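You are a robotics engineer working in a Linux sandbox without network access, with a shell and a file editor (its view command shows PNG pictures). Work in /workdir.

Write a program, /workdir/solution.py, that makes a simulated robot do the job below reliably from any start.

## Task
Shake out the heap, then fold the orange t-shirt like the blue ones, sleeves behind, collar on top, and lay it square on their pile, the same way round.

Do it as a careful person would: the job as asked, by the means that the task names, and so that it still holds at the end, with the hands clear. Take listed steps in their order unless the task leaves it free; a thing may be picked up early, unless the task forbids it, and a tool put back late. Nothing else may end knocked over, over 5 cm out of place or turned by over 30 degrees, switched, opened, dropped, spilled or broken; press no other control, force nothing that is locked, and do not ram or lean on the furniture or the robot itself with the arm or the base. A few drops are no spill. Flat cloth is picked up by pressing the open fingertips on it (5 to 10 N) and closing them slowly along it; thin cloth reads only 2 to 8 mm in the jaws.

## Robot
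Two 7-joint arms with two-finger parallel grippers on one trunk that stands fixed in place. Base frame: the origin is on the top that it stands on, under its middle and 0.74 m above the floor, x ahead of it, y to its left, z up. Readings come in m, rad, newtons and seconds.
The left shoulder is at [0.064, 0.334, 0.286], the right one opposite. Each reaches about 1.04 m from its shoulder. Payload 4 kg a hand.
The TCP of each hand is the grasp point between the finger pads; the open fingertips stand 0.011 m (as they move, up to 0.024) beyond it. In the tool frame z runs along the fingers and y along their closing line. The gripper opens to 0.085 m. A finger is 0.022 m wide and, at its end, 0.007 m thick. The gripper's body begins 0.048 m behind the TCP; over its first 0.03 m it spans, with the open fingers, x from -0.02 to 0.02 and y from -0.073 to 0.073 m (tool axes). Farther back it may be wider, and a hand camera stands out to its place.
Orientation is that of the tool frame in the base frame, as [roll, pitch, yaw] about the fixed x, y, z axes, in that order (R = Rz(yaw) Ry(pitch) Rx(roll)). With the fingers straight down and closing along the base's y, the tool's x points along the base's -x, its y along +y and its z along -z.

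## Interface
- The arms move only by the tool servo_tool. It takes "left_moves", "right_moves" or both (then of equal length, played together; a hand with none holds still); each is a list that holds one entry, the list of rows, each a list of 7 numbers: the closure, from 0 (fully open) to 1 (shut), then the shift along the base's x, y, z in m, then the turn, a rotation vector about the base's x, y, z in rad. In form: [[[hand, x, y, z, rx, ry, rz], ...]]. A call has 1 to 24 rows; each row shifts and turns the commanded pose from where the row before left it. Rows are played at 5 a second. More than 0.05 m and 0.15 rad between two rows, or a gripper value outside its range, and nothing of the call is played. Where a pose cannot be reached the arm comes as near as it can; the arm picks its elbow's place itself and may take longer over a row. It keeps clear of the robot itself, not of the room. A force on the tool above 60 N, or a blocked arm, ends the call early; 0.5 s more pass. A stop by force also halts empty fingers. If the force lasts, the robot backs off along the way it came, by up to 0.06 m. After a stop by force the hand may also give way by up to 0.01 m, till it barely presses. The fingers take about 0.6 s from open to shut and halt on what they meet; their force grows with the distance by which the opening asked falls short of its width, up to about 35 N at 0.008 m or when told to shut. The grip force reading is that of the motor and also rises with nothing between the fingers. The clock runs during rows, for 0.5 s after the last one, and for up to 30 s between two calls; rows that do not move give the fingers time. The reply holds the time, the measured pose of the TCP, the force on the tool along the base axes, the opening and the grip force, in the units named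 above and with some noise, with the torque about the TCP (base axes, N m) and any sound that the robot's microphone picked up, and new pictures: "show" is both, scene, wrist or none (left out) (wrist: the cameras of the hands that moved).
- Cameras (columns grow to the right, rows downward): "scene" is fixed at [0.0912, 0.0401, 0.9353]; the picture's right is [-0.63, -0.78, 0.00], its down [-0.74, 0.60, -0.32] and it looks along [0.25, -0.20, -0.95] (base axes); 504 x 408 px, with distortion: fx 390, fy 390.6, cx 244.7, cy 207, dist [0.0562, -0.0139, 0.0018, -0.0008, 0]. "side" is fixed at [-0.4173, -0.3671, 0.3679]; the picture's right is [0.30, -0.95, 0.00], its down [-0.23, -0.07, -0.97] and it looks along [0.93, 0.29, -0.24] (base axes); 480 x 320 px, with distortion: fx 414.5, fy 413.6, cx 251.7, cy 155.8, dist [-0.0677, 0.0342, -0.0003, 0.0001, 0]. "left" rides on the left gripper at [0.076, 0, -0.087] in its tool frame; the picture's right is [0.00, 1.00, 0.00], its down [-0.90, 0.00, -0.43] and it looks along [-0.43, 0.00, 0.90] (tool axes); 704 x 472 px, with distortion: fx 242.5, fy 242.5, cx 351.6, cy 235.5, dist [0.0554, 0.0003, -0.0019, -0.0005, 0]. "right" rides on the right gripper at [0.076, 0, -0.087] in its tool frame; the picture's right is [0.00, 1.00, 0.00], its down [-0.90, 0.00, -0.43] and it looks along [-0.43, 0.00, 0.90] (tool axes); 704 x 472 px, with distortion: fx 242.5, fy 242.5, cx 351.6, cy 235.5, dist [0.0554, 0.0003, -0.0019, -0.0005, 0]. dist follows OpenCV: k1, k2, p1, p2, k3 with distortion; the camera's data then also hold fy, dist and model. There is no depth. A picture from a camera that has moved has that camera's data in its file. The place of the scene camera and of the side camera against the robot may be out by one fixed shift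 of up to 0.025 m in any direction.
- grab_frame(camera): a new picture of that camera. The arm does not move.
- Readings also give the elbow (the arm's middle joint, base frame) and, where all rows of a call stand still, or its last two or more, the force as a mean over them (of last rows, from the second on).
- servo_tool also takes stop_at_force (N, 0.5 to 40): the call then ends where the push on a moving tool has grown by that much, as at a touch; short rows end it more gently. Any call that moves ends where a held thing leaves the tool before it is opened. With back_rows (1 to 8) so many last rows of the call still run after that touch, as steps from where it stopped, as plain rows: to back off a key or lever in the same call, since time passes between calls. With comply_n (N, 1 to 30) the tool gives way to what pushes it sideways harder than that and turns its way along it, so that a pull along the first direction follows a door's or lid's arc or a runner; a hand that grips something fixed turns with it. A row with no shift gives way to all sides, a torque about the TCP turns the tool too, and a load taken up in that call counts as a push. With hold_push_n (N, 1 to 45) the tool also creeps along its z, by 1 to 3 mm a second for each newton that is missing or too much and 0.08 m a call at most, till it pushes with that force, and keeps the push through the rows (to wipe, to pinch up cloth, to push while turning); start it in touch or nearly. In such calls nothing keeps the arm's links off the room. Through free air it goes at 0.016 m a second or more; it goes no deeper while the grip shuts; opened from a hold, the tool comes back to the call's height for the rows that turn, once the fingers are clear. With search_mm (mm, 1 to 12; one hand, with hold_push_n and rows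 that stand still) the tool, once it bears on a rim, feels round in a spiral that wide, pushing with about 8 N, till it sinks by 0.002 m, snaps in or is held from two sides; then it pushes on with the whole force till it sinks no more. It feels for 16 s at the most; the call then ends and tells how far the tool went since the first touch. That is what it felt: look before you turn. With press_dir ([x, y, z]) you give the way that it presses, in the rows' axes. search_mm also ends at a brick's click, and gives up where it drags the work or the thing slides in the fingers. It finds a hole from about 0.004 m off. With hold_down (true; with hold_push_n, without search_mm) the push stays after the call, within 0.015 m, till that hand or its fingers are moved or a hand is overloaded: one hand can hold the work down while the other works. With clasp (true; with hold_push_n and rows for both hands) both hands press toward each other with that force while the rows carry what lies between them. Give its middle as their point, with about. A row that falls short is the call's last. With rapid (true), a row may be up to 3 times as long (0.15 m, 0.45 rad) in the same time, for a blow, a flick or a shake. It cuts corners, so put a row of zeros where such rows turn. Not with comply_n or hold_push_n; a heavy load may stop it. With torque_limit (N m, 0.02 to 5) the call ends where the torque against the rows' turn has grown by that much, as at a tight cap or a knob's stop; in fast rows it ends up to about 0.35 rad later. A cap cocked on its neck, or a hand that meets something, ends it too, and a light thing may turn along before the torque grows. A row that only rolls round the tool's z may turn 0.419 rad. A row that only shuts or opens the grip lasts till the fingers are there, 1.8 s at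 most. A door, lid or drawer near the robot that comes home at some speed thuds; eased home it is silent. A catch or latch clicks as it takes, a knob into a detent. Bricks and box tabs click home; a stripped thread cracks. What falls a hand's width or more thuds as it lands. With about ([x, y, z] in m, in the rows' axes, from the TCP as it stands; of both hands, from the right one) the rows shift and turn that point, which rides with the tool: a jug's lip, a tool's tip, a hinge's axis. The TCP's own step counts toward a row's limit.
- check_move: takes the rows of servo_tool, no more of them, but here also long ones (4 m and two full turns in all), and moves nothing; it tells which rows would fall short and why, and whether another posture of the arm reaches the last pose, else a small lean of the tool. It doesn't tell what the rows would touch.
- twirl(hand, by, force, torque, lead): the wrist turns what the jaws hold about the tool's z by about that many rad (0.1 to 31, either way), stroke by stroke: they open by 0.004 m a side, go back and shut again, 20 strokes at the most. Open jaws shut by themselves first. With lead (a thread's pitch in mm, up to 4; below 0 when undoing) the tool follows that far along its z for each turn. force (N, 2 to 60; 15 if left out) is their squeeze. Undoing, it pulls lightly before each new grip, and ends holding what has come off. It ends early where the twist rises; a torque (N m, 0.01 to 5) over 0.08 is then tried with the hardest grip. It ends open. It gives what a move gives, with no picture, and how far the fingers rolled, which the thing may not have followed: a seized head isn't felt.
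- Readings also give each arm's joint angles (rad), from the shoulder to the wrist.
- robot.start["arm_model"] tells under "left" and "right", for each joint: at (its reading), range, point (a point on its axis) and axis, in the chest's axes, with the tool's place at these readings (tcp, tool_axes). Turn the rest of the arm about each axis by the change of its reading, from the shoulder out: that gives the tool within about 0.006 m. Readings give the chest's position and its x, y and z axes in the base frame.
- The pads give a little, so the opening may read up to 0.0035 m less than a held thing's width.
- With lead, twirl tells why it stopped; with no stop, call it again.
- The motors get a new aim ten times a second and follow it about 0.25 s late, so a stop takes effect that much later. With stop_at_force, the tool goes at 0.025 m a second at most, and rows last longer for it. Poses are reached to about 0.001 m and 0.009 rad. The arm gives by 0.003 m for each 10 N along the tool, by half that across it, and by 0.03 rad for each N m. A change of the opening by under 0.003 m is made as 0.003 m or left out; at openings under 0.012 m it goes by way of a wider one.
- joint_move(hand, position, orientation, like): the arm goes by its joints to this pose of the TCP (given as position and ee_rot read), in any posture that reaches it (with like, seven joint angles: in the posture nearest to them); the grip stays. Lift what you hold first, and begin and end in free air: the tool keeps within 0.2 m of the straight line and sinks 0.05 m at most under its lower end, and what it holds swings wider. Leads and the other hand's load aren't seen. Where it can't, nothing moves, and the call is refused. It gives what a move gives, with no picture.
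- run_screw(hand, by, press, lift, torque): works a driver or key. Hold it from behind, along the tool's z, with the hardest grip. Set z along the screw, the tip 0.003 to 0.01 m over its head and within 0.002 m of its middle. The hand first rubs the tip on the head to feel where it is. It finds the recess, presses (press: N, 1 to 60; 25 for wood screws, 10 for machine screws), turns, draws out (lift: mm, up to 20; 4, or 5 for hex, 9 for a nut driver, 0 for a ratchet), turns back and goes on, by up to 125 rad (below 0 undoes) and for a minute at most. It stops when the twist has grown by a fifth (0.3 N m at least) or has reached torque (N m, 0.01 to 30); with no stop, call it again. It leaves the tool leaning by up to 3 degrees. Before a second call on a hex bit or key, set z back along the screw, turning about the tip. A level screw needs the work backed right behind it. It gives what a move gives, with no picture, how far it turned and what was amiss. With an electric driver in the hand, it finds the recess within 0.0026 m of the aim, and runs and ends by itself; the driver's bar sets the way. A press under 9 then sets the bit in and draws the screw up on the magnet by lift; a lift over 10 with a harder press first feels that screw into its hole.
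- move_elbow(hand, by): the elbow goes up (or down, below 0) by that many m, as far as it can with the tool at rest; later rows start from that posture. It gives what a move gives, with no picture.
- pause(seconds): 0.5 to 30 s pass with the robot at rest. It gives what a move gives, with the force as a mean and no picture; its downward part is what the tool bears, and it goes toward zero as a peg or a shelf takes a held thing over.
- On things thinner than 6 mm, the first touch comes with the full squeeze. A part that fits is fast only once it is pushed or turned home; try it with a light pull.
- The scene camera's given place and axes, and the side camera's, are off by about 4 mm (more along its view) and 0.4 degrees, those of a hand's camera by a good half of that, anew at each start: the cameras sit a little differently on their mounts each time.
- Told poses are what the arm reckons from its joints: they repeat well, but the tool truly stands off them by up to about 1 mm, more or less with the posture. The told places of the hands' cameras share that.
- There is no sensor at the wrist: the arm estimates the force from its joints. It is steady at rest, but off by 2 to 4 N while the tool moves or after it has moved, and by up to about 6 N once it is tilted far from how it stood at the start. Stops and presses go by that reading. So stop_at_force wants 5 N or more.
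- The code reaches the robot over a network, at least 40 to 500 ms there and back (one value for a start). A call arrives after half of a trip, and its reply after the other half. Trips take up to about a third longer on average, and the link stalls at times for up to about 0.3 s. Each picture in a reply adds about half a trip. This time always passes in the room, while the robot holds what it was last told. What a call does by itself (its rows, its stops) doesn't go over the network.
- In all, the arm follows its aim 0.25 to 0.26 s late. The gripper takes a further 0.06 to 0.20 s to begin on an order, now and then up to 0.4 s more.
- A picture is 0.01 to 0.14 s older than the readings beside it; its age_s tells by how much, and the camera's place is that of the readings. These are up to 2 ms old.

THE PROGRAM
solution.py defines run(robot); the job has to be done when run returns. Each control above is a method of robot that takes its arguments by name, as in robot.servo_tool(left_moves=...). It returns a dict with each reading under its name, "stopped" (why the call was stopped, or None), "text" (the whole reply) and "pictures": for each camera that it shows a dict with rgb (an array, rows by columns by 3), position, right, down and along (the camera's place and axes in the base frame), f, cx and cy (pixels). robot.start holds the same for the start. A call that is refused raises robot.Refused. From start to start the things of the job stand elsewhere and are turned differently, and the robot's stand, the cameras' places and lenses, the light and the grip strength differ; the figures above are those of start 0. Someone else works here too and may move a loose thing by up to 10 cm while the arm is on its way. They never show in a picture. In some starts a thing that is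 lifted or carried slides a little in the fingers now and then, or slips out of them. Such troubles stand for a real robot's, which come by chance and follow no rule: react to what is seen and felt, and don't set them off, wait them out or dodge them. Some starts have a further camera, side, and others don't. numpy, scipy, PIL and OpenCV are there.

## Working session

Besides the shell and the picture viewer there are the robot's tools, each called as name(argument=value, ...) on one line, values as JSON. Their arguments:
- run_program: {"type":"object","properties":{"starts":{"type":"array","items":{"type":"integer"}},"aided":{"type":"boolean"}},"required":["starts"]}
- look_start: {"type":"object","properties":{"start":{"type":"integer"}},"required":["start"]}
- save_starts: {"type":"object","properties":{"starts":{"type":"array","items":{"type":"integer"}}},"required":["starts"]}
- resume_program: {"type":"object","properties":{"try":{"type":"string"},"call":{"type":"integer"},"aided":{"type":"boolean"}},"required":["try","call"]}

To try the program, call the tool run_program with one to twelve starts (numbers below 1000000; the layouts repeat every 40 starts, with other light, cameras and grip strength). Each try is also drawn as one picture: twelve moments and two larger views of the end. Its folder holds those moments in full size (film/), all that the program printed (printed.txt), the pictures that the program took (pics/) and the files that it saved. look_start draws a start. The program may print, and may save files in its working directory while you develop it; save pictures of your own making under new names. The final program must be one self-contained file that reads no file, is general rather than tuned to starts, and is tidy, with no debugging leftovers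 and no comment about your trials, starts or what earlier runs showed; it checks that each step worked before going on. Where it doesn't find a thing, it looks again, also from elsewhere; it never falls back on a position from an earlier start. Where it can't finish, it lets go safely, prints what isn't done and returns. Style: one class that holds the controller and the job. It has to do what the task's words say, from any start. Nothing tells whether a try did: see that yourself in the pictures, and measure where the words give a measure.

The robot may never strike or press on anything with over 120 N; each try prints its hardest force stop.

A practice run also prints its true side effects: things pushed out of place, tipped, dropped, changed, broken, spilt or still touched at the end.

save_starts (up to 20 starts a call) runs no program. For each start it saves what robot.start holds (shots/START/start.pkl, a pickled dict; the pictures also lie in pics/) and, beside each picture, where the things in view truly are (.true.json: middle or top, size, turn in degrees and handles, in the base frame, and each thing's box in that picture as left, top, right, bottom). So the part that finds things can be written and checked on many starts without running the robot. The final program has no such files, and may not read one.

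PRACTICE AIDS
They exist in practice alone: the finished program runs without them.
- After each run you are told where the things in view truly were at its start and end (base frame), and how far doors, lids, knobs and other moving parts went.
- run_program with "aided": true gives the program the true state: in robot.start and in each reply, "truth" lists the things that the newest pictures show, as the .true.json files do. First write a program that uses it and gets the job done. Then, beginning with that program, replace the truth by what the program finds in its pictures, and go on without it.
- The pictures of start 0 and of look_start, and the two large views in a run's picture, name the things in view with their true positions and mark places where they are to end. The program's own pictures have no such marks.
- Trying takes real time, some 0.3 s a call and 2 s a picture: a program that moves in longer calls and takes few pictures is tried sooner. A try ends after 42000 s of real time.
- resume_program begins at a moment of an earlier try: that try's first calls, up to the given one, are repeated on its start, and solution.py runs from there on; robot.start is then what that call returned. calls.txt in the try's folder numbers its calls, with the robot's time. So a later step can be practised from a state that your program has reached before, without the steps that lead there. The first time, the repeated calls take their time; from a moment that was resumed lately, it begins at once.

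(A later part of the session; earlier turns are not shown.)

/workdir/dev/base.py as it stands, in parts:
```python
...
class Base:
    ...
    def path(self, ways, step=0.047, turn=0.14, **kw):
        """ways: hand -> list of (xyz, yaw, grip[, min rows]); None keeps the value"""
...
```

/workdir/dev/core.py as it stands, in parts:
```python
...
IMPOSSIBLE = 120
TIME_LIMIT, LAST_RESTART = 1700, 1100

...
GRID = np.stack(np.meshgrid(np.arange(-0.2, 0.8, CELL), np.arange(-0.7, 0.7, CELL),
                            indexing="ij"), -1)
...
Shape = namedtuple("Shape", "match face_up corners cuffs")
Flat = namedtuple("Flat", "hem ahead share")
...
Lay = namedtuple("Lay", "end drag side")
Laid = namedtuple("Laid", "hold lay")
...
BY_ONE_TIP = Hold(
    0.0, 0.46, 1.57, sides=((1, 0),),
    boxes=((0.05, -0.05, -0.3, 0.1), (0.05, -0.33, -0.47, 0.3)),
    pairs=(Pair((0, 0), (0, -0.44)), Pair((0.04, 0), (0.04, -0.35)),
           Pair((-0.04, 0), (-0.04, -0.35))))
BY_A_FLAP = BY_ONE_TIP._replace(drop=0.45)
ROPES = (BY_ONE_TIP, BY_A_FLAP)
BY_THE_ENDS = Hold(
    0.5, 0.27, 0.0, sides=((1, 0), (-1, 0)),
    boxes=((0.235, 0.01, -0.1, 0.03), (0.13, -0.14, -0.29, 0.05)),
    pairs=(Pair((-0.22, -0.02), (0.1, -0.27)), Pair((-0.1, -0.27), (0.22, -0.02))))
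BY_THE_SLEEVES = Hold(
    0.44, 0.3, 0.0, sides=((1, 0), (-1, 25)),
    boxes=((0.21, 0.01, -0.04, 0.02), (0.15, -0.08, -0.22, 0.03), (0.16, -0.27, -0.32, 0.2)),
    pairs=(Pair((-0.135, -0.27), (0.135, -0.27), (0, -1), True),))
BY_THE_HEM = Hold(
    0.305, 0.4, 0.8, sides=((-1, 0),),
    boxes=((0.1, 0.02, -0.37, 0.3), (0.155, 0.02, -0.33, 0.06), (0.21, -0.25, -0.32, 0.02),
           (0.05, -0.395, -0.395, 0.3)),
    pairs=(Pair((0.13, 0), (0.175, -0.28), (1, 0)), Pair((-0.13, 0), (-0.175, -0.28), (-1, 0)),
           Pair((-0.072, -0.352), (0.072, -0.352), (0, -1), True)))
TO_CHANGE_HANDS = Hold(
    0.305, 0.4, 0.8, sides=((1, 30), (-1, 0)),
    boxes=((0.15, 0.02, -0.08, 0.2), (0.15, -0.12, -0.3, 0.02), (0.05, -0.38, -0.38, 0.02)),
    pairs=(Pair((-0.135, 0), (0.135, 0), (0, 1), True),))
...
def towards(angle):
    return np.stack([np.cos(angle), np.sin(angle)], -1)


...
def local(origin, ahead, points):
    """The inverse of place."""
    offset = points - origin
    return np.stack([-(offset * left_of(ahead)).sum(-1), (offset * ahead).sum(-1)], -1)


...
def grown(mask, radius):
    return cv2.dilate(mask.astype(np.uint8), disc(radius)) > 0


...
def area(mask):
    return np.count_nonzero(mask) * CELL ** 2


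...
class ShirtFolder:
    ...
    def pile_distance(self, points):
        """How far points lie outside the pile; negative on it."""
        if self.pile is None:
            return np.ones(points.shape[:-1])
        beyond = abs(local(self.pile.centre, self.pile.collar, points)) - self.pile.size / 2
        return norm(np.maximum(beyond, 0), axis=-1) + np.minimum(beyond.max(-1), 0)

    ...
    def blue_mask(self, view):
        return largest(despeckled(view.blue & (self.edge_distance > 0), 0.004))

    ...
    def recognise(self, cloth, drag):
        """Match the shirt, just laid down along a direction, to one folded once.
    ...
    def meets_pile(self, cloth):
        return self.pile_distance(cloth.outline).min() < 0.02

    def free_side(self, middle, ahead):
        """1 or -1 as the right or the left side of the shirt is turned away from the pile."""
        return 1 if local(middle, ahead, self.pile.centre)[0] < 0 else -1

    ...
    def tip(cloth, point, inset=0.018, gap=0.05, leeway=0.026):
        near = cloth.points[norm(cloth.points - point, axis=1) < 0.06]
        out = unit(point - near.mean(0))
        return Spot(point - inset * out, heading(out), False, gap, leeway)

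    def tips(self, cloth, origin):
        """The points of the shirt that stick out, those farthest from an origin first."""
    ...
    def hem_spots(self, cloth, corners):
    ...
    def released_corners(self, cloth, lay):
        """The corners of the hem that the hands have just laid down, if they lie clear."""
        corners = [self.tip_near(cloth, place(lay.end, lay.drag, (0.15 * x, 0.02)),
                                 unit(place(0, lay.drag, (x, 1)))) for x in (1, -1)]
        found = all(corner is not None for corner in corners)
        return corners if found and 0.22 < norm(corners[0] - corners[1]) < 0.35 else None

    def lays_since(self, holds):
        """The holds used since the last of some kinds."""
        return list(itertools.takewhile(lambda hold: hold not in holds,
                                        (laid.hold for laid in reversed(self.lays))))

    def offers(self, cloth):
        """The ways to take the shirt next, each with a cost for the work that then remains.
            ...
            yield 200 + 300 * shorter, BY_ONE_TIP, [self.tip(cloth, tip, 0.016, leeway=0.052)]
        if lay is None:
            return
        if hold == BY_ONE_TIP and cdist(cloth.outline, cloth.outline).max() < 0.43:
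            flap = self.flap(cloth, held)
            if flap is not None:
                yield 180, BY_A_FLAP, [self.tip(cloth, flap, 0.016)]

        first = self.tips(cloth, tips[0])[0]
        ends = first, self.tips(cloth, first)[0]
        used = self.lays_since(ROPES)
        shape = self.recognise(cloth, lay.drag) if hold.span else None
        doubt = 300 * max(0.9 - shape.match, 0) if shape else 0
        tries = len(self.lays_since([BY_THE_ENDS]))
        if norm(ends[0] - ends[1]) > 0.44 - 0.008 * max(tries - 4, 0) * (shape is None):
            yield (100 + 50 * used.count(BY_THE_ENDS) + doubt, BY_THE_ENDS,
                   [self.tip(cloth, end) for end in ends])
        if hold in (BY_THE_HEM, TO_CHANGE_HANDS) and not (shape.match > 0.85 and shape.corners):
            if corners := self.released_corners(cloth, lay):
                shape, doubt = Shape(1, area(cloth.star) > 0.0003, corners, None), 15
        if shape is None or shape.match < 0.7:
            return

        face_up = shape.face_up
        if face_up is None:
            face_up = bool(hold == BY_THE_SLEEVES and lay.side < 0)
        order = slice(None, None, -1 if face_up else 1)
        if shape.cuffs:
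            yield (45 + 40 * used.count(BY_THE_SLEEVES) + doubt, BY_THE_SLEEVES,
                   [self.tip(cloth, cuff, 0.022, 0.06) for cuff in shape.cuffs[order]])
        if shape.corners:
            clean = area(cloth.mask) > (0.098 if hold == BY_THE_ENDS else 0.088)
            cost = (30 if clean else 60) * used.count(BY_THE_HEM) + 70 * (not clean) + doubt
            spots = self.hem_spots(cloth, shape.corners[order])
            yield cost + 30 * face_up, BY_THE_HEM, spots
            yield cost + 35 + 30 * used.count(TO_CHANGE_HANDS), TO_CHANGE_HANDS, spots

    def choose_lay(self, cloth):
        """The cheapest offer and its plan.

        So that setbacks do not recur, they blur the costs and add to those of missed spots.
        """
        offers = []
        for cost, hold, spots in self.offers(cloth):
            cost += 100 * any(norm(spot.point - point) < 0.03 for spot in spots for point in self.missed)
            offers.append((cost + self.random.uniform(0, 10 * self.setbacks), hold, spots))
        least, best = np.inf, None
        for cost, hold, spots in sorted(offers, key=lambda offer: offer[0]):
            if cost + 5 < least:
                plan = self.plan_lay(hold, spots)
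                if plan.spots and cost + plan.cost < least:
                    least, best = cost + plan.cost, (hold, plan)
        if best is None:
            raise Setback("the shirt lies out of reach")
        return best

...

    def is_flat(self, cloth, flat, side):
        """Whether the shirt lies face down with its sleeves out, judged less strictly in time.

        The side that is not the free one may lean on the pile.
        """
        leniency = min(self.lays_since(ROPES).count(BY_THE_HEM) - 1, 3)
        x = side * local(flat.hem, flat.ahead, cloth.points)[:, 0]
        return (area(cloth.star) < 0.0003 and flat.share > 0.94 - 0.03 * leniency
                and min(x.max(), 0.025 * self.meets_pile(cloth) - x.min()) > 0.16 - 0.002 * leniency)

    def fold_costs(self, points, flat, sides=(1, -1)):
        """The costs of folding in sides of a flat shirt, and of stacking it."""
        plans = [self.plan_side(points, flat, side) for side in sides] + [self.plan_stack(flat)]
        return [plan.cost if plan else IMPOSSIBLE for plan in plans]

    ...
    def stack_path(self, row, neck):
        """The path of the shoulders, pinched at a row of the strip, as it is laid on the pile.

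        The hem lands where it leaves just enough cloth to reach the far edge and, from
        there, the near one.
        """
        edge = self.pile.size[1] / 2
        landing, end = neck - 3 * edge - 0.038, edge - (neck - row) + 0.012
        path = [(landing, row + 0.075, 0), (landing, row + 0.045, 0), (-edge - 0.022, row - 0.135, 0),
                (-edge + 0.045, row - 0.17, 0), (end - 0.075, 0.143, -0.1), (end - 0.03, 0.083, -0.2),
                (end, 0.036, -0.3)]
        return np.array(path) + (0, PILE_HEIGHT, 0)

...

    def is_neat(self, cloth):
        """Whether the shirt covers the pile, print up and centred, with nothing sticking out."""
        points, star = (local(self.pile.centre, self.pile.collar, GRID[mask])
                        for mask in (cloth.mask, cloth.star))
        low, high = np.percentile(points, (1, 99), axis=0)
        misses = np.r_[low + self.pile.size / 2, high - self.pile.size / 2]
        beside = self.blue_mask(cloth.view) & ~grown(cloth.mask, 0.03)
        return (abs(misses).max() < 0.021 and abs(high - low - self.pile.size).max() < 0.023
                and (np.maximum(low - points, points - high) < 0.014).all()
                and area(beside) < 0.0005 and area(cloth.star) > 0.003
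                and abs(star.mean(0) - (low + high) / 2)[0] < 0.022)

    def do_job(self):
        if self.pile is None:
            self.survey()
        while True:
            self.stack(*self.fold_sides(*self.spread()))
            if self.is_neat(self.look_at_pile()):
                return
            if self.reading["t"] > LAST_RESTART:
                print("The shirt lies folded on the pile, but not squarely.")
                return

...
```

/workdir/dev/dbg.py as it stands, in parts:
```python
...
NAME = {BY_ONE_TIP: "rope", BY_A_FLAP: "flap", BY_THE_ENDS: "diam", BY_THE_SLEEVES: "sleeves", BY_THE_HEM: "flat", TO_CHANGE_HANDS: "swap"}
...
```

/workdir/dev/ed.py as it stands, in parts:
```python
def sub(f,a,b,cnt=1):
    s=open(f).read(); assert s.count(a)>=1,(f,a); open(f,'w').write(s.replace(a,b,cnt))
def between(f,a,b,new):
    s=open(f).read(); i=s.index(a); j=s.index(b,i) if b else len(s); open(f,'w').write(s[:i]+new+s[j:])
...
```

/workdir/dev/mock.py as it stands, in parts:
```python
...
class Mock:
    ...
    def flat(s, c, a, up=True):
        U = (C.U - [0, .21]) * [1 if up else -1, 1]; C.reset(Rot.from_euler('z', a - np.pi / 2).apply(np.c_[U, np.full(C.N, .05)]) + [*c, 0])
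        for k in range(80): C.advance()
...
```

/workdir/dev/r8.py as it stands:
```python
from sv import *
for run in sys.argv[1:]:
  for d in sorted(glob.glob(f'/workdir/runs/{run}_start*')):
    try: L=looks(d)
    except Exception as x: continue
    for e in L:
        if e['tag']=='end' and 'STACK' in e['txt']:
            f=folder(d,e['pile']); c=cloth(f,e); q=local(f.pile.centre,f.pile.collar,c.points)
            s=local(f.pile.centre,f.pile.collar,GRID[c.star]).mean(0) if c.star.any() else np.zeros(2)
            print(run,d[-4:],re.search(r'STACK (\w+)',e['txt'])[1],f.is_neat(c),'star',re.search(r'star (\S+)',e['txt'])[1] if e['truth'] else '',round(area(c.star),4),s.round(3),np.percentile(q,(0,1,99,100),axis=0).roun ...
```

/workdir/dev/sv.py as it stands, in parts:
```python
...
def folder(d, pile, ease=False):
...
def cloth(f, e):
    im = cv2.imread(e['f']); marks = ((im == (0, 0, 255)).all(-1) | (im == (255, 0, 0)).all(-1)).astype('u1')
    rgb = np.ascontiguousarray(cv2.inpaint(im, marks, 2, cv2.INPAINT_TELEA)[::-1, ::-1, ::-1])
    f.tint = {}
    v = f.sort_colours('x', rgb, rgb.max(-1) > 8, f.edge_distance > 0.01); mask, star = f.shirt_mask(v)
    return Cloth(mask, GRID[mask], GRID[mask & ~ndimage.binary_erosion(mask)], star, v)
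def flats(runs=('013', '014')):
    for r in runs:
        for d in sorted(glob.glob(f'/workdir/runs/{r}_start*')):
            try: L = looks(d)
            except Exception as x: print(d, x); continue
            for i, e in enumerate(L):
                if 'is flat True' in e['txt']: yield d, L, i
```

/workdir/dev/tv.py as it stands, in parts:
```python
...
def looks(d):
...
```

```bash
cd /workdir/dev; cat > r18.py <<'EOF'
from sv import *
for d in sorted(glob.glob(f'/workdir/runs/015_start*')):
    L=looks(d)
    for i,e in enumerate(L):
        if e['tag']!='end': continue
        t=L[i-1]['txt']; P=eval(re.search(r'path (\{.*\})',t)[1]); p=np.array(P['left']); q=np.array(P['right'])
        f=folder(d,e['pile']); c=cloth(f,e); pts=local(f.pile.centre,f.pile.collar,c.points); x,y=pts.T
        s=re.findall(r'strip .*',t)[-1]
        on=re.findall(r'on pile (.*) \S+\n',t+e['txt'])
        hem=np.array(eval(on[-1]))[:2,1] if on else 0
        rows=np.linspace(-.085,.065,7); cols=np.linspace(-.06,.06,5)
        l=np.array([x[abs(y-r)<.004].min() for r in rows]); r=np.array([x[abs(y-r)<.004].max() for r in rows]); b=np.array([y[abs(x-k)<.004].min() for k in cols]); tp=np.array([y[abs(x-k)<.004].max() for k in (-.07,-.05,0,.05,.07)])
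        w,h=f.pile.size/2
        print(d[-4:],'land',p[0,1],'end',p[-1,1],'x',p[-1,0],q[-1,0],'ymax',y.max().round(3),'fold',b.mean().round(3),'hem',hem,'neck',np.array(eval(on[-1]))[-1].tolist(),'top',tp.round(3))
        print('      L',np.int_((-l-w)*1000),'R',np.int_((r-w)*1000),'F',np.int_((-b-h)*1000),'over',f.pile_distance(c.points).max().round(3),s[s.index(']')+1:][:200])
EOF
python3 r18.py
```

```text
5005 land 0.058 end 0.056 x 0.068 -0.068 ymax 0.127 fold -0.116 hem [0.058 0.063] neck [0.015, 0.121, 0.044] top [0.1   0.106 0.121 0.127 0.121]
      L [-4 -2  0  2  0 -4 -9] R [0 2 4 8 7 6 4] F [-3  0  1  3  3] over 0.012  3.5 1.0 [-0.091 -0.009] [0.094 0.443] [np.float64(0.171), np.float64(0.179), np.float64(0.177), np.float64(0.178), np.float64(0.183)]
5007 land 0.042 end 0.051 x 0.072 -0.072 ymax 0.104 fold -0.114 hem [0.082 0.058] neck [-0.018, 0.09, 0.047] top [0.099 0.093 0.091 0.093 0.088]
      L [-27 -25 -20 -16 -11  -6   2] R [ 18  14  11  10   8   8 -13] F [-2  0  0  0  1] over 0.019  -71.3 1.0 [-0.101 -0.009] [0.104 0.422] [np.float64(0.164), np.float64(0.185), np.float64(0.193), np.float64(0.187), np.float64(0.188)]
5011 land 0.053 end 0.052 x 0.077 -0.077 ymax 0.119 fold -0.115 hem [0.085 0.071] neck [-0.021, 0.11, 0.043] top [0.106 0.106 0.109 0.115 0.107]
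      L [ 1 -1  0  0  1  3  2] R [-1  1  2  6  8 10 10] F [ 0  0  0  0 -2] over 0.012  -42.2 1.0 [-0.1  -0.01] [0.108 0.437] [np.float64(0.191), np.float64(0.184), np.float64(0.194), np.float64(0.193), np.float64(0.197)]
5015 land 0.059 end 0.049 x 0.077 -0.077 ymax 0.102 fold -0.121 hem [0.072 0.07 ] neck [-0.026, 0.088, 0.043] top [0.097 0.089 0.093 0.086 0.09 ]
      L [-10  -4   0   3   4   4   7] R [ 6  2  0 -3 -3 -1 -6] F [ 9  8 11  8  3] over 0.012  -71.9 1.0 [-0.098 -0.01 ] [0.103 0.435] [np.float64(0.184), np.float64(0.188), np.float64(0.187), np.float64(0.195), np.float64(0.196)]
5016 land 0.049 end 0.055 x 0.07 -0.07 ymax 0.1 fold -0.122 hem [0.07 0.06] neck [0.002, 0.086, 0.044] top [0.088 0.095 0.085 0.1   0.093]
      L [-12 -14 -13 -12 -11 -12 -13] R [-1  0  0  0  0 -1 -6] F [8 5 7 7 8] over 0.009  -72.2 1.0 [-0.093 -0.016] [0.096 0.433] [np.float64(0.184), np.float64(0.184), np.float64(0.185), np.float64(0.185), np.float64(0.187)]
5016 land 0.044 end 0.045 x 0.075 -0.075 ymax 0.1 fold -0.115 hem [0.077 0.07 ] neck [-0.001, 0.013, 0.096] top [0.085 0.093 0.086 0.094 0.095]
      L [-9 -8 -7 -5 -4 -4 -7] R [-9 -9 -5 -4 -3 -3 -3] F [ 0  0  0  0 -1] over 0.0  -65.3 1.0 [-0.096 -0.008] [0.1   0.426] [np.float64(0.182), np.float64(0.185), np.float64(0.179), np.float64(0.184), np.float64(0.193)]
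5020 land 0.052 end 0.052 x 0.068 -0.068 ymax 0.111 fold -0.114 hem [0.088 0.075] neck [-0.003, 0.068, 0.062] top [0.064 0.083 0.072 0.101 0.104]
      L [-38 -29 -19 -26 -30 -31 -29] R [16 16 15 13  9  6  3] F [ 0  1  0 -2 -6] over 0.017  -85.5 1.0 [-0.093 -0.012] [0.1   0.436] [np.float64(0.176), np.float64(0.173), np.float64(0.181), np.float64(0.183), np.float64(0.177)]
5022 land 0.028 end 0.052 x 0.078 -0.078 ymax 0.089 fold -0.12 hem [0.05  0.047] neck [0.007, 0.063, 0.044] top [0.067 0.071 0.061 0.089 0.076]
      L [ -2  -3  -3  -5  -9  -9 -15] R [ 1  0 -4 -8 -2  4  5] F [ 9  9  8  4 -7] over 0.01  -37.7 1.0 [-0.111 -0.017] [0.099 0.41 ] [np.float64(0.183), np.float64(0.187), np.float64(0.179), np.float64(0.182), np.float64(0.206)]
5022 land 0.041 end 0.048 x 0.071 -0.071 ymax 0.111 fold -0.114 hem [0.095 0.072] neck [-0.001, 0.085, 0.053] top [0.106 0.107 0.082 0.087 0.072]
      L [13  8  5  3  1  0 -5] R [ 4  3  4  5  3  8 -4] F [-3  0  1  1  0] over 0.013  -30.9 1.0 [-0.1   -0.007] [0.096 0.424] [np.float64(0.182), np.float64(0.191), np.float64(0.191), np.float64(0.181), np.float64(0.185)]
5026 land 0.038 end 0.06 x 0.07 -0.07 ymax 0.11 fold -0.117 hem [0.087 0.059] neck [-0.026, 0.074, 0.083] top [0.106 0.106 0.077 0.079 0.086]
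      L [18 23 24 21 17 14  5] R [11 11  7  5  8 14 -5] F [-2  1  4  4  2] over 0.025  -43.9 1.0 [-0.093 -0.01 ] [0.096 0.42 ] [np.float64(0.177), np.float64(0.177), np.float64(0.175), np.float64(0.185), np.float64(0.185)]
5026 land 0.057 end 0.05 x 0.076 -0.076 ymax 0.104 fold -0.108 hem [0.095 0.074] neck [0.007, 0.076, 0.057] top [0.098 0.097 0.09  0.104 0.096]
      L [ 0 -4 -4 -3 -3 -5 -2] R [-3  0  1  1  1  1  0] F [-12  -7  -5  -3  -1] over 0.002  -41.5 1.0 [-0.097 -0.012] [0.104 0.439] [np.float64(0.191), np.float64(0.189), np.float64(0.187), np.float64(0.189), np.float64(0.196)]
5029 land 0.034 end 0.059 x 0.076 -0.076 ymax 0.106 fold -0.115 hem [0.071 0.067] neck [0.014, 0.059, 0.07] top [0.073 0.08  0.065 0.089 0.106]
      L [  7  18  31  31  20   8 -10] R [  5   5   4   2  -1  -1 -11] F [ 0  2  2  0 -5] over 0.032  -87.7 1.0 [-0.099 -0.008] [0.105 0.416] [np.float64(0.182), np.float64(0.184), np.float64(0.18), np.float64(0.178), np.float64(0.196)]
5033 land 0.052 end 0.057 x 0.07 -0.07 ymax 0.106 fold -0.12 hem [0.064 0.062] neck [-0.002, 0.1, 0.043] top [0.082 0.094 0.099 0.092 0.088]
      L [ -1  -1   0   4   0  -3 -11] R [ 9  7 13 16 13  7  7] F [2 2 4 5 3] over 0.018  -4.0 1.0 [-0.092 -0.011] [0.096 0.439] [np.float64(0.171), np.float64(0.177), np.float64(0.183), np.float64(0.179), np.float64(0.183)]
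5033 land 0.052 end 0.057 x 0.07 -0.07 ymax 0.109 fold -0.119 hem [0.086 0.078] neck [-0.006, 0.1, 0.049] top [0.098 0.107 0.098 0.109 0.107]
      L [-6 -5 -3 -3 -1 -1  0] R [ 0 -1 -2 -2  0  1  2] F [ 4  4  3  1 -1] over 0.005  -4.2 1.0 [-0.094 -0.015] [0.095 0.439] [np.float64(0.171), np.float64(0.177), np.float64(0.183), np.float64(0.185), np.float64(0.185)]
5036 land 0.043 end 0.056 x 0.078 -0.078 ymax 0.143 fold -0.095 hem [0.06  0.091] neck [-0.026, 0.118, 0.044] top [0.113 0.116 0.12  0.143 0.141]
      L [ 6 17 19 19 15 12  8] R [-31   0   3   3   3   2  -3] F [ -8 -10 -20 -29 -32] over 0.027  -46.1 1.0 [-0.1   -0.009] [0.109 0.428] [np.float64(0.178), np.float64(0.188), np.float64(0.188), np.float64(0.198), np.float64(0.204)]
```

```bash
cd /workdir/dev; grep -l Traceback ../runs/01[345]_start*/log.txt; cat ed.py build.py; diff -rq p p015; cat > e16.py <<'EOF'
from ed import *
sub(H,"TIME_LIMIT, LAST_RESTART = 1700, 1100","TIME_LIMIT, LAST_RESTART = 1800, 1450")
between(J,"        first = self.tips(cloth, tips[0])[0]\n","    def choose_lay",'''        first = self.tips(cloth, tips[0])[0]
        ends = first, self.tips(cloth, first)[0]
        shape = self.recognise(cloth, lay.drag) if hold.span else None
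        doubt = 300 * max(0.9 - shape.match, 0) if shape else 0
        tries = len(self.lays_since([BY_THE_ENDS]))
        if norm(ends[0] - ends[1]) > 0.44 - 0.008 * max(tries - 4, 0) * (shape is None):
            yield (100 + 50 * self.lays_since(ROPES).count(BY_THE_ENDS) + doubt, BY_THE_ENDS,
                   [self.tip(cloth, end) for end in ends])
        if hold == TO_CHANGE_HANDS and not (shape.match > 0.85 and shape.corners):
            if corners := self.released_corners(cloth, lay):
                shape = Shape(0.85, area(cloth.star) > 0.0003, corners, None)
        if shape and shape.match > 0.83:
            yield from self.opening_offers(cloth, shape)

    def opening_offers(self, cloth, shape):
        """The ways to take a shirt whose cuffs or corners are known.

        Its shoulders tend to roll under unless it has hung from the sleeves just before the hem.
        """
        hold, lay = self.last
        used = self.lays_since([*ROPES, BY_THE_ENDS])
        doubt = 300 * max(0.9 - shape.match, 0)
        face_up = shape.face_up
        if face_up is None:
            face_up = bool(hold == BY_THE_SLEEVES and lay.side < 0)
        order = slice(None, None, -1 if face_up else 1)
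        if shape.cuffs:
            yield (45 + 40 * used.count(BY_THE_SLEEVES) + doubt, BY_THE_SLEEVES,
                   [self.tip(cloth, cuff, 0.022, 0.06) for cuff in shape.cuffs[order]])
        if shape.corners:
            square = BY_THE_SLEEVES in self.lays_since([*ROPES, BY_THE_ENDS, BY_THE_HEM])
            cost = (95 * (not square) + 70 * (area(cloth.mask) < 0.088)
                    + 60 * used.count(BY_THE_HEM) + doubt)
            spots = self.hem_spots(cloth, shape.corners[order])
            yield cost + 30 * face_up, BY_THE_HEM, spots
            yield cost + 35 + 30 * used.count(TO_CHANGE_HANDS), TO_CHANGE_HANDS, spots

''')
between(J,"    def is_flat(","    def fold_costs",'''    def is_flat(self, cloth, flat, side):
        """Whether the shirt lies face down, sleeves and shoulders out, less strictly each time.

        The side that is not the free one may lean on the pile.
        """
        leniency = min(self.lays_since(ROPES).count(BY_THE_HEM) - 1, 3)
        x, y = (local(flat.hem, flat.ahead, cloth.points) * (side, 1)).T
        halves = np.array([x, 0.025 * self.meets_pile(cloth) - x])
        return (area(cloth.star) < 0.0003 and flat.share > 0.94 - 0.03 * leniency
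                and halves.max(1).min() > 0.16 - 0.002 * leniency
                and (halves + y - y.max()).max(1).min() > 0.082 - 0.005 * leniency)

''')
sub(J,"neck - 3 * edge - 0.038, edge - (neck - row) + 0.012","neck - 3 * edge - 0.041, edge - (neck - row) + 0.023")
between(J,"    def is_neat(","    def do_job",'''    def margins(self, cloth):
        """How far the shirt reaches beyond the pile, along its sides, its fold and its collar."""
        x, y = local(self.pile.centre, self.pile.collar, cloth.points).T
        rows = abs(y - np.linspace(-0.085, 0.065, 7)[:, None]) < 0.004
        columns = abs(x - np.linspace(-0.06, 0.06, 5)[:, None]) < 0.004
        width, length = self.pile.size
        return [(bands * reach).max(1) - size / 2 for bands, reach, size in (
            (rows, -x, width), (rows, x, width), (columns, -y, length), ([x < 0, x > 0], y, length))]

    def is_neat(self, cloth):
        """Whether the shirt covers the pile and no more, with its print as on the others.

        While there is time to do it again, it has to be well within the tolerance.
        """
        if area(cloth.star) < 0.003:
            return False
        limit = np.interp(self.reading["t"], (600, LAST_RESTART), (0.017, 0.021))
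        left, right, fold, collar = self.margins(cloth)
        misses = np.r_[left, right, fold, collar, self.pile_distance(cloth.outline).max()]
        sizes = np.r_[left + right, fold.max() + collar.max()]
        x, y = local(self.pile.centre, self.pile.collar, GRID[cloth.star].mean(0))
        beside = self.blue_mask(cloth.view) & ~grown(cloth.mask, 0.03)
        return (abs(misses).max() < limit and abs(sizes).max() < limit + 0.004
                and abs(x) < limit + 0.002 and y < -0.02 and area(beside) < 0.0005)

''')
EOF
python3 e16.py; python3 build.py; python3 r8.py 014 015 | cut -c1-60; python3 - <<'EOF'
import sys; sys.path.insert(0,'/workdir/dev')
from sv import *
for d,L,i in flats(('013','014','015')):
    e=L[i]; f=folder(d,e['pile']); c=cloth(f,e)
    m=re.findall(r'flat \[ ?(\S+) +(\S+) *\] (\S+) (\S+)',e['txt'])[-1]; v=[float(x) for x in m]
    fl=Flat(np.array(v[:2]),towards(np.radians(v[2])),v[3]); f.lays=[Laid(BY_THE_HEM,None)]
    print(d[-4:],L[i-1]['tag'],f.is_flat(c,fl,f.free_side(c.points.mean(0),fl.ahead)),end='; ')
EOF
```

```text
def sub(f,a,b,cnt=1):
    s=open(f).read(); assert s.count(a)>=1,(f,a); open(f,'w').write(s.replace(a,b,cnt))
def between(f,a,b,new):
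    s=open(f).read(); i=s.index(a); j=s.index(b,i) if b else len(s); open(f,'w').write(s[:i]+new+s[j:])
H,M,V,P,D,J=('/workdir/dev/p/'+n+'.py' for n in ('1_head','2_motion','3_vision','4_plan','5_hand','6_job'))
import glob,sys
src=''.join(open(f).read() for f in sorted(glob.glob('/workdir/dev/p/[0-9]_*.py')))
open('/workdir/dev/core.py','w').write(src)
if len(sys.argv)>1:
    open('/workdir/solution.py','w').write(src+(open('/workdir/dev/'+sys.argv[1]+'.py').read() if sys.argv[1]!='final' else ''))
014 4001 OK False star 0.0044 0.0044 [ 0.013 -0.056] [[-0.11
014 4002 OK False star 0.0043 0.0037 [ 0.03  -0.074] [[-0.09
014 4006 BAD False star 0.0036 0.0036 [-0.016 -0.056] [[-0.1
014 4008 BAD False star 0.0044 0.0037 [ 0.048 -0.001] [[-0.1
014 4009 OK False star 0.0043 0.0043 [ 0.009 -0.063] [[-0.10
014 4012 BAD False star 0.0033 0.0033 [ 0.032 -0.042] [[-0.0
014 4014 OK False star 0.0036 0.0036 [-0.004 -0.047] [[-0.11
014 4018 BAD False star 0.0046 0.0042 [ 0.022 -0.049] [[-0.0
014 4023 BAD False star 0.0044 0.0043 [ 0.008 -0.043] [[-0.1
014 4023 BAD False star 0.0043 0.0038 [ 0.023 -0.062] [[-0.0
014 4024 OK True star 0.0041 0.0032 [-0.003 -0.052] [[-0.086
014 4031 BAD False star 0.0042 0.0041 [ 0.019 -0.059] [[-0.0
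015 5005 OK True star 0.005 0.0042 [ 0.004 -0.058] [[-0.1, -
015 5007 OK False star 0.004 0.004 [ 0.009 -0.052] [[-0.099,
015 5011 OK True star 0.0037 0.0037 [-0.003 -0.047] [[-0.099
015 5015 BAD True star 0.0047 0.004 [-0.009 -0.06 ] [[-0.105
015 5016 BAD True star 0.0042 0.0042 [ 0.001 -0.064] [[-0.08
015 5020 BAD False star 0.0047 0.0047 [ 0.027 -0.063] [[-0.0
015 5022 BAD False star 0.0036 0.0036 [ 0.004 -0.078] [[-0.0
015 5022 OK False star 0.0035 0.0035 [-0.007 -0.061] [[-0.10
015 5026 BAD False star 0.0026 0.0026 [-0.023 -0.084] [[-0.1
015 5026 BAD True star 0.0035 0.0035 [ 0.   -0.05] [[-0.096,
015 5029 BAD False star 0.0039 0.0039 [ 0.024 -0.069] [[-0.1
015 5033 BAD False star 0.0045 0.0039 [-0.008 -0.064] [[-0.1
015 5033 OK True star 0.0048 0.0041 [ 0.006 -0.057] [[-0.097
015 5036 BAD False star 0.0037 0.0037 [ 0.029 -0.032] [[-0.1
3000 swap False; 3006 sleeves True; 3008 sleeves False; 3011 diam False; 3016 sleeves True; 3018 sleeves True; 3026 sleeves True; 4001 flat True; 4002 sleeves True; 4006 sleeves True; 4006 sleeves True; 4008 sleeves True; 4009 sleeves True; 4012 sleeves True; 4014 sleeves True; 4018 sleeves True; 4023 sleeves True; 4023 sleeves True; 4024 sleeves True; 4031 swap True; 4036 sleeves False; 4036 sleeves True; 5005 flat False; 5007 sleeves True; 5011 diam True; 5015 sleeves True; 5016 sleeves True; 5016 sleeves True; 5020 again True; 5022 sleeves True; 5022 sleeves True; 5026 swap False; 5026 sleeves True; 5029 swap False; 5033 diam False; 5033 sleeves True; 5036 swap False; 
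```

```bash
cd /workdir/dev; grep -h -B6 SETBACK ../runs/015_start*/log.txt | cut -c1-260; cat p1.py; python3 p1.py 015 5022,5022:1,5007,5020
```

```text
   offers [('rope', 200), ('rope', 202), ('rope', 214), ('rope', 215), ('rope', 228), ('diam', 150), ('sleeves', 85), ('flat', 0), ('swap', 65)] diameter 0.482
   plan 49.4 (0.6s) [[0.021, -0.199], [0.269, -0.286]] {'l': [0.02, -0.2, 0.03, -0.22, -0.12, 0.03], 'r': [0.27, -0.29, 0.03, -0.35, 0.23, -0.08]} ([0.17, 0.2], 105, -1)
  LAY flat 49.4 ([0.17, 0.2], 105, -1)
    joint_move left [ 1.4  0.6 -0.5  1.5  0.3  1.1 -1.7] -> [ 1.6  0.5 -0.   1.5 -0.   1.1 -1.4] 2.1
    joint_move right [ 0.2  0.1  0.4  2.2 -0.1  1.1 -0.1] -> [-0.1  0.1  0.1  2.2 -0.1  1.1 -0.1] 2.1
    short row: left 2 (row 2: the arm would meet the other arm; short by 0.013 m and 0.017 rad) [1.733, 0.695, 0.037, 1.436, 0.093, 1.004, -1.534]
[339s 3076 #127] SETBACK an arm cannot go that way l [0.014, -0.208, 0.134] F[0.3, 2.2, 2.5] w0.0364 r [0.267, -0.304, 0.125] F[2.4, -0.2, 2.0] w0.0357
--
   plan 4.4 (3.6s) [[0.39, -0.308], [0.276, 0.112]] {'r': [0.39, -0.31, 0.03, 1.79, -0.0, 0.0], 'l': [0.28, 0.11, 0.03, -1.57, 0.0, -0.0]} ([0.36, -0.01], 45, -1)
  LAY diam 4.4 ([0.36, -0.01], 45, -1)
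    joint_move left [ 0.2  0.1 -0.5  2.2  0.1  0.9  0.8] -> [ 0.6  0.1 -0.   2.2  0.   0.9  0.9] 2.4
[136s 1074 #53] pinched l [0.276, 0.112, 0.026] F[-1.2, 0.0, -0.2] w0.004 r [0.391, -0.308, 0.026] F[0.7, 0.1, 0.4] w0.0035
[144s 1314 #59] stretched 0.436 -> 0.496 l [-0.019, -0.042, 0.35] F[2.4, -2.3, -0.6] w0.004 r [0.33, -0.392, 0.351] F[-3.4, 2.8, 0.0] w0.0035
    short row: left 2 (row 2: the arm would meet the robot's body; short by 0.05 m and 0.0 rad) [1.595, 0.18, -0.225, 1.557, 0.042, 1.412, -1.042]
[146s 1355 #60] SETBACK an arm cannot go that way l [-0.019, -0.042, 0.34] F[3.5, -2.4, 0.4] w0.004 r [0.33, -0.392, 0.29] F[-2.3, 1.0, 0.0] w0.0035
"""p1.py run start[:k],...: flat lay and side folds"""
from tv import *
T=[]
for s in sys.argv[2].split(','):
    s,k=(s+':0').split(':')[:2]; L=looks(f'/workdir/runs/{sys.argv[1]}_start{s}')
    i=[i for i,e in enumerate(L) if 'is flat True' in e['txt']][int(k)]; o,a=axes(L[i]['txt'])
    es=[L[i]]+list(itertools.takewhile(lambda e:e['tag']=='side',L[i+1:]))
    if len(es)>4: es=es[:3]+es[-1:]
    row=[label(warp(e,o,a,(-.24,.27),(-.04,.46),850),s+' '+e['tag']) for e in es]; T+=row+[0*row[0]]*(4-len(row))
out(T,4)
```

View /workdir/v/a.png

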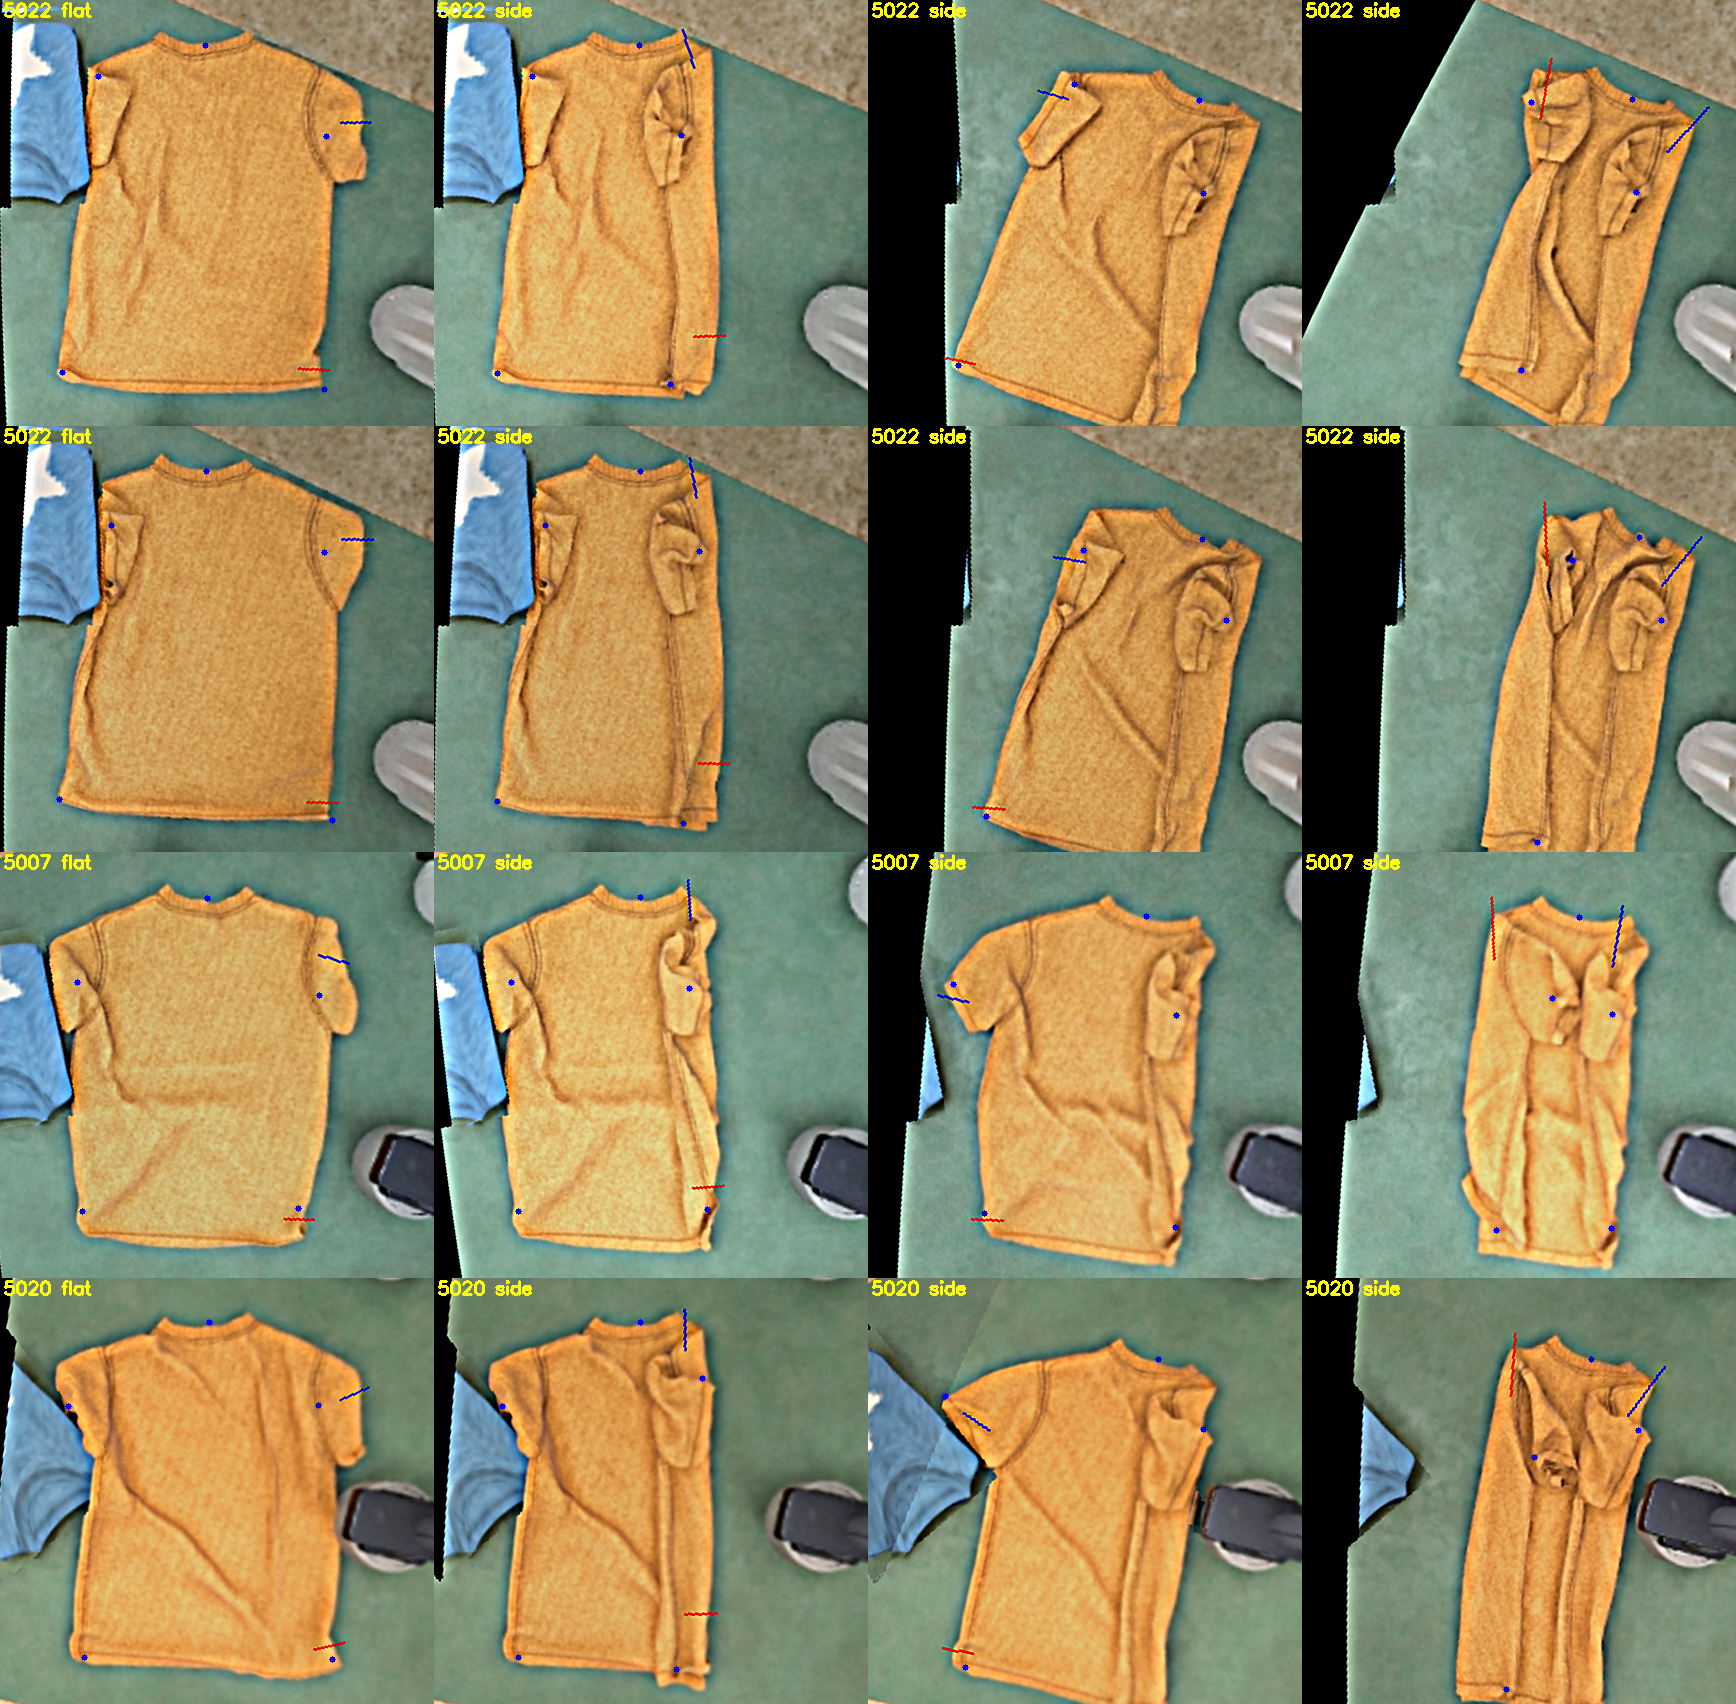

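```bash
cd /workdir/dev; python3 - <<'EOF'
from ed import *
sub(J,"if area(cloth.star) < 0.003:","if area(cloth.star) < 0.0025:")
EOF
python3 build.py; cat > r19.py <<'EOF'
"""new offers on saved looks"""
from sv import *
HOLD=dict(rope=BY_ONE_TIP,flap=BY_A_FLAP,diam=BY_THE_ENDS,sleeves=BY_THE_SLEEVES,flat=BY_THE_HEM,swap=TO_CHANGE_HANDS); NAME={v:k for k,v in HOLD.items()}
for run in sys.argv[1].split(','):
  for d in sorted(glob.glob(f'/workdir/runs/{run}_start*')):
    try: L=looks(d)
    except Exception: continue
    lays=[]; o=[]
    for i,e in enumerate(L):
        if e['tag'] in('diam','sleeves','flat','swap') and lays and 'is flat True' not in e['txt']:
            f=folder(d,e['pile']); c=cloth(f,e); f.lays=lays; f.last=lays[-1]
            of=sorted([(round(k),NAME[h]) for k,h,_ in f.offers(c)]); old=re.search(r'LAY (\w+)',e['txt'])
            s=re.search(r'shape (\S+) (\S+) corners (\w+) cuffs (\w+)',e['txt'])
            if not old or old[1]!=of[0][1] or of[1][0]-of[0][0]<25 and of[0][1]!='rope': print(d[-4:],e['tag'],s and s.groups(),'old',old and old[1],'new',of[:3])
        for m in re.finditer(r'LAY (\w+) \S+ (\(.*\))',e['txt']):
            a,b,k=eval(m[2]); lays.append(Laid(HOLD[m[1]],Lay(np.array(a),towards(np.radians(b)),k)))
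EOF
python3 r19.py 013,014,015; ls x*.py; cat x6.py
```

```text
3000 flat ('0.92', 'True', 'True', 'False') old swap new [(150, 'diam'), (185, 'flat'), (190, 'swap')]
3000 swap ('0.9', 'False', 'True', 'True') old flat new [(85, 'sleeves'), (150, 'diam'), (155, 'flat')]
3003 flat ('0.82', 'False', 'False', 'False') old flat new [(173, 'diam'), (200, 'rope'), (201, 'rope')]
3003 flat ('0.86', 'False', 'False', 'False') old flat new [(163, 'diam'), (200, 'rope'), (201, 'rope')]
3003 flat None old None new [(150, 'diam'), (200, 'rope'), (201, 'rope')]
3005 sleeves ('0.97', 'True', 'True', 'True') old swap new [(30, 'flat'), (35, 'swap'), (85, 'sleeves')]
3005 swap None old None new [(45, 'flat'), (80, 'swap'), (180, 'diam')]
3011 diam ('0.94', 'None', 'True', 'True') old flat new [(45, 'sleeves'), (95, 'flat'), (130, 'swap')]
3011 diam None old None new [(45, 'sleeves'), (150, 'diam'), (200, 'rope')]
3017 flat None old None new [(150, 'diam'), (155, 'flat'), (190, 'swap')]
3021 diam ('0.8', 'None', 'False', 'False') old diam new [(180, 'diam'), (200, 'rope'), (208, 'rope')]
3021 diam None old None new [(200, 'rope'), (207, 'rope'), (208, 'rope')]
3026 diam ('0.8', 'None', 'True', 'True') old sleeves new [(182, 'diam'), (200, 'rope'), (209, 'rope')]
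3026 sleeves None old None new [(200, 'rope'), (202, 'rope'), (206, 'rope')]
3036 sleeves None old None new [(0, 'flat'), (35, 'swap'), (85, 'sleeves')]
4001 flat ('0.9', 'False', 'True', 'True') old flat new [(45, 'sleeves'), (150, 'diam'), (200, 'rope')]
4008 diam None old None new [(56, 'sleeves'), (161, 'diam'), (200, 'rope')]
4018 sleeves ('0.96', 'True', 'True', 'True') old swap new [(30, 'flat'), (35, 'swap'), (85, 'sleeves')]
4018 flat None old None new [(85, 'sleeves'), (150, 'diam'), (155, 'flat')]
4031 sleeves ('0.9', 'True', 'True', 'True') old swap new [(31, 'flat'), (36, 'swap'), (86, 'sleeves')]
4031 diam None old None new [(45, 'sleeves'), (150, 'diam'), (200, 'rope')]
4036 diam None old None new [(45, 'sleeves'), (150, 'diam'), (200, 'rope')]
5003 diam ('0.83', 'True', 'False', 'False') old rope new [(172, 'diam'), (200, 'rope'), (208, 'rope')]
5003 diam ('0.87', 'True', 'True', 'False') old swap new [(54, 'sleeves'), (159, 'diam'), (200, 'rope')]
5003 swap ('0.85', 'True', 'True', 'True') old swap new [(140, 'flat'), (166, 'diam'), (175, 'swap')]
5003 flat ('0.84', 'None', 'False', 'False') old flat new [(169, 'diam'), (200, 'rope'), (207, 'rope')]
5003 flat ('0.82', 'None', 'False', 'False') old flat new [(172, 'diam'), (200, 'rope'), (207, 'rope')]
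5003 flat ('0.82', 'None', 'True', 'False') old flat new [(175, 'diam'), (200, 'rope'), (208, 'rope')]
5003 flat ('0.82', 'False', 'False', 'False') old flat new [(175, 'diam'), (200, 'rope'), (206, 'rope')]
5003 diam ('0.94', 'None', 'False', 'True') old sleeves new [(200, 'diam'), (200, 'rope'), (208, 'rope')]
5003 sleeves ('0.96', 'None', 'True', 'True') old sleeves new [(0, 'flat'), (35, 'swap'), (85, 'sleeves')]
5003 sleeves ('0.96', 'None', 'True', 'True') old sleeves new [(0, 'flat'), (35, 'swap'), (125, 'sleeves')]
5003 sleeves ('0.97', 'None', 'True', 'True') old sleeves new [(0, 'flat'), (35, 'swap'), (165, 'sleeves')]
5003 flat None old None new [(156, 'flat'), (191, 'swap'), (200, 'rope')]
5005 flat ('0.92', 'True', 'True', 'False') old flat new [(150, 'diam'), (185, 'flat'), (190, 'swap')]
5011 diam ('0.95', 'None', 'True', 'True') old flat new [(45, 'sleeves'), (95, 'flat'), (130, 'swap')]
5015 diam ('0.76', 'True', 'True', 'True') old sleeves new [(192, 'diam'), (200, 'rope'), (205, 'rope')]
5016 diam ('0.75', 'None', 'True', 'True') old sleeves new [(195, 'diam'), (200, 'rope'), (211, 'rope')]
5020 sleeves ('0.96', 'None', 'True', 'True') old swap new [(0, 'flat'), (35, 'swap'), (85, 'sleeves')]
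5020 diam ('0.94', 'True', 'True', 'True') old swap new [(45, 'sleeves'), (125, 'flat'), (130, 'swap')]
5020 flat ('0.73', 'False', 'False', 'False') old rope new [(200, 'diam'), (200, 'rope'), (205, 'rope')]
5020 diam None old None new [(178, 'diam'), (200, 'rope'), (208, 'rope')]
5026 diam ('0.96', 'True', 'True', 'True') old swap new [(45, 'sleeves'), (125, 'flat'), (130, 'swap')]
5029 diam ('0.94', 'True', 'True', 'True') old swap new [(45, 'sleeves'), (125, 'flat'), (130, 'swap')]
5029 sleeves None old None new [(0, 'flat'), (35, 'swap'), (85, 'sleeves')]
5033 diam ('0.96', 'True', 'True', 'True') old flat new [(45, 'sleeves'), (125, 'flat'), (130, 'swap')]
5036 diam ('0.9', 'None', 'True', 'False') old flat new [(150, 'diam'), (165, 'flat'), (200, 'rope')]
5036 flat ('0.91', 'True', 'True', 'False') old swap new [(150, 'diam'), (185, 'flat'), (190, 'swap')]
5036 swap ('0.8', 'False', 'False', 'False') old flat new [(170, 'flat'), (180, 'diam'), (200, 'rope')]
5036 flat ('0.78', 'False', 'False', 'False') old flat new [(185, 'diam'), (200, 'rope'), (204, 'rope')]
5036 flat ('0.79', 'None', 'False', 'False') old diam new [(183, 'diam'), (200, 'rope'), (210, 'rope')]
5036 diam ('0.96', 'None', 'False', 'False') old rope new [(45, 'sleeves'), (200, 'diam'), (200, 'rope')]
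5036 diam None old None new [(45, 'sleeves'), (150, 'diam'), (200, 'rope')]
x1.py
x2.py
x3.py
x4.py
x5.py
x6.py
x7.py
"""mock from a flat shirt"""
import sys,time; sys.path.insert(0,'/workdir/dev')
import mock; from mock import Mock, os, np
S=int(sys.argv[1])
G={}; exec(open('/workdir/dev/core.py').read()+open('/workdir/dev/dbg.py').read().replace('MOCK = False','MOCK = True'),G)
class Proxy:
    def __init__(s,m): s.m=m; s.start=m.start; s.Refused=m.Refused; s.film=m.film; s.shot=m.shot
    def __getattr__(s,k): return lambda **kw: getattr(s.m,k)(**kw)
d=f'/workdir/runs/mock_start{S}'; os.system(f'rm -rf {d}'); os.makedirs(d); os.chdir(d)
m=Mock(S,bend=.018); t=time.time()
D=G['Dbg']; orig=D.spread
def spread(s):
    if s.lays: raise G['Stop']
    l=s.lay_places(G['BY_THE_HEM'],G['HANDS'])[0][1]; c=l.end-.184*l.drag
    m.flat(c,float(G['heading'](-l.drag)),False); s.centre=c; cloth=s.look(); s.lays.append(G['Laid'](G['BY_THE_HEM'],l))
    flat=s.fit_flat(cloth,-l.drag); side=s.free_side(cloth.points.mean(0),flat.ahead); s.log('is flat',s.is_flat(cloth,flat,side)); s.log(s.fold_costs(cloth.points,flat)); return cloth,flat,side
D.spread=spread
G['run'](Proxy(m))
open('log.txt','a').write('\n'.join(map(str,m.notes))+f'\nmingap {m.mingap} t {m.t} real {time.time()-t}\n')
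```

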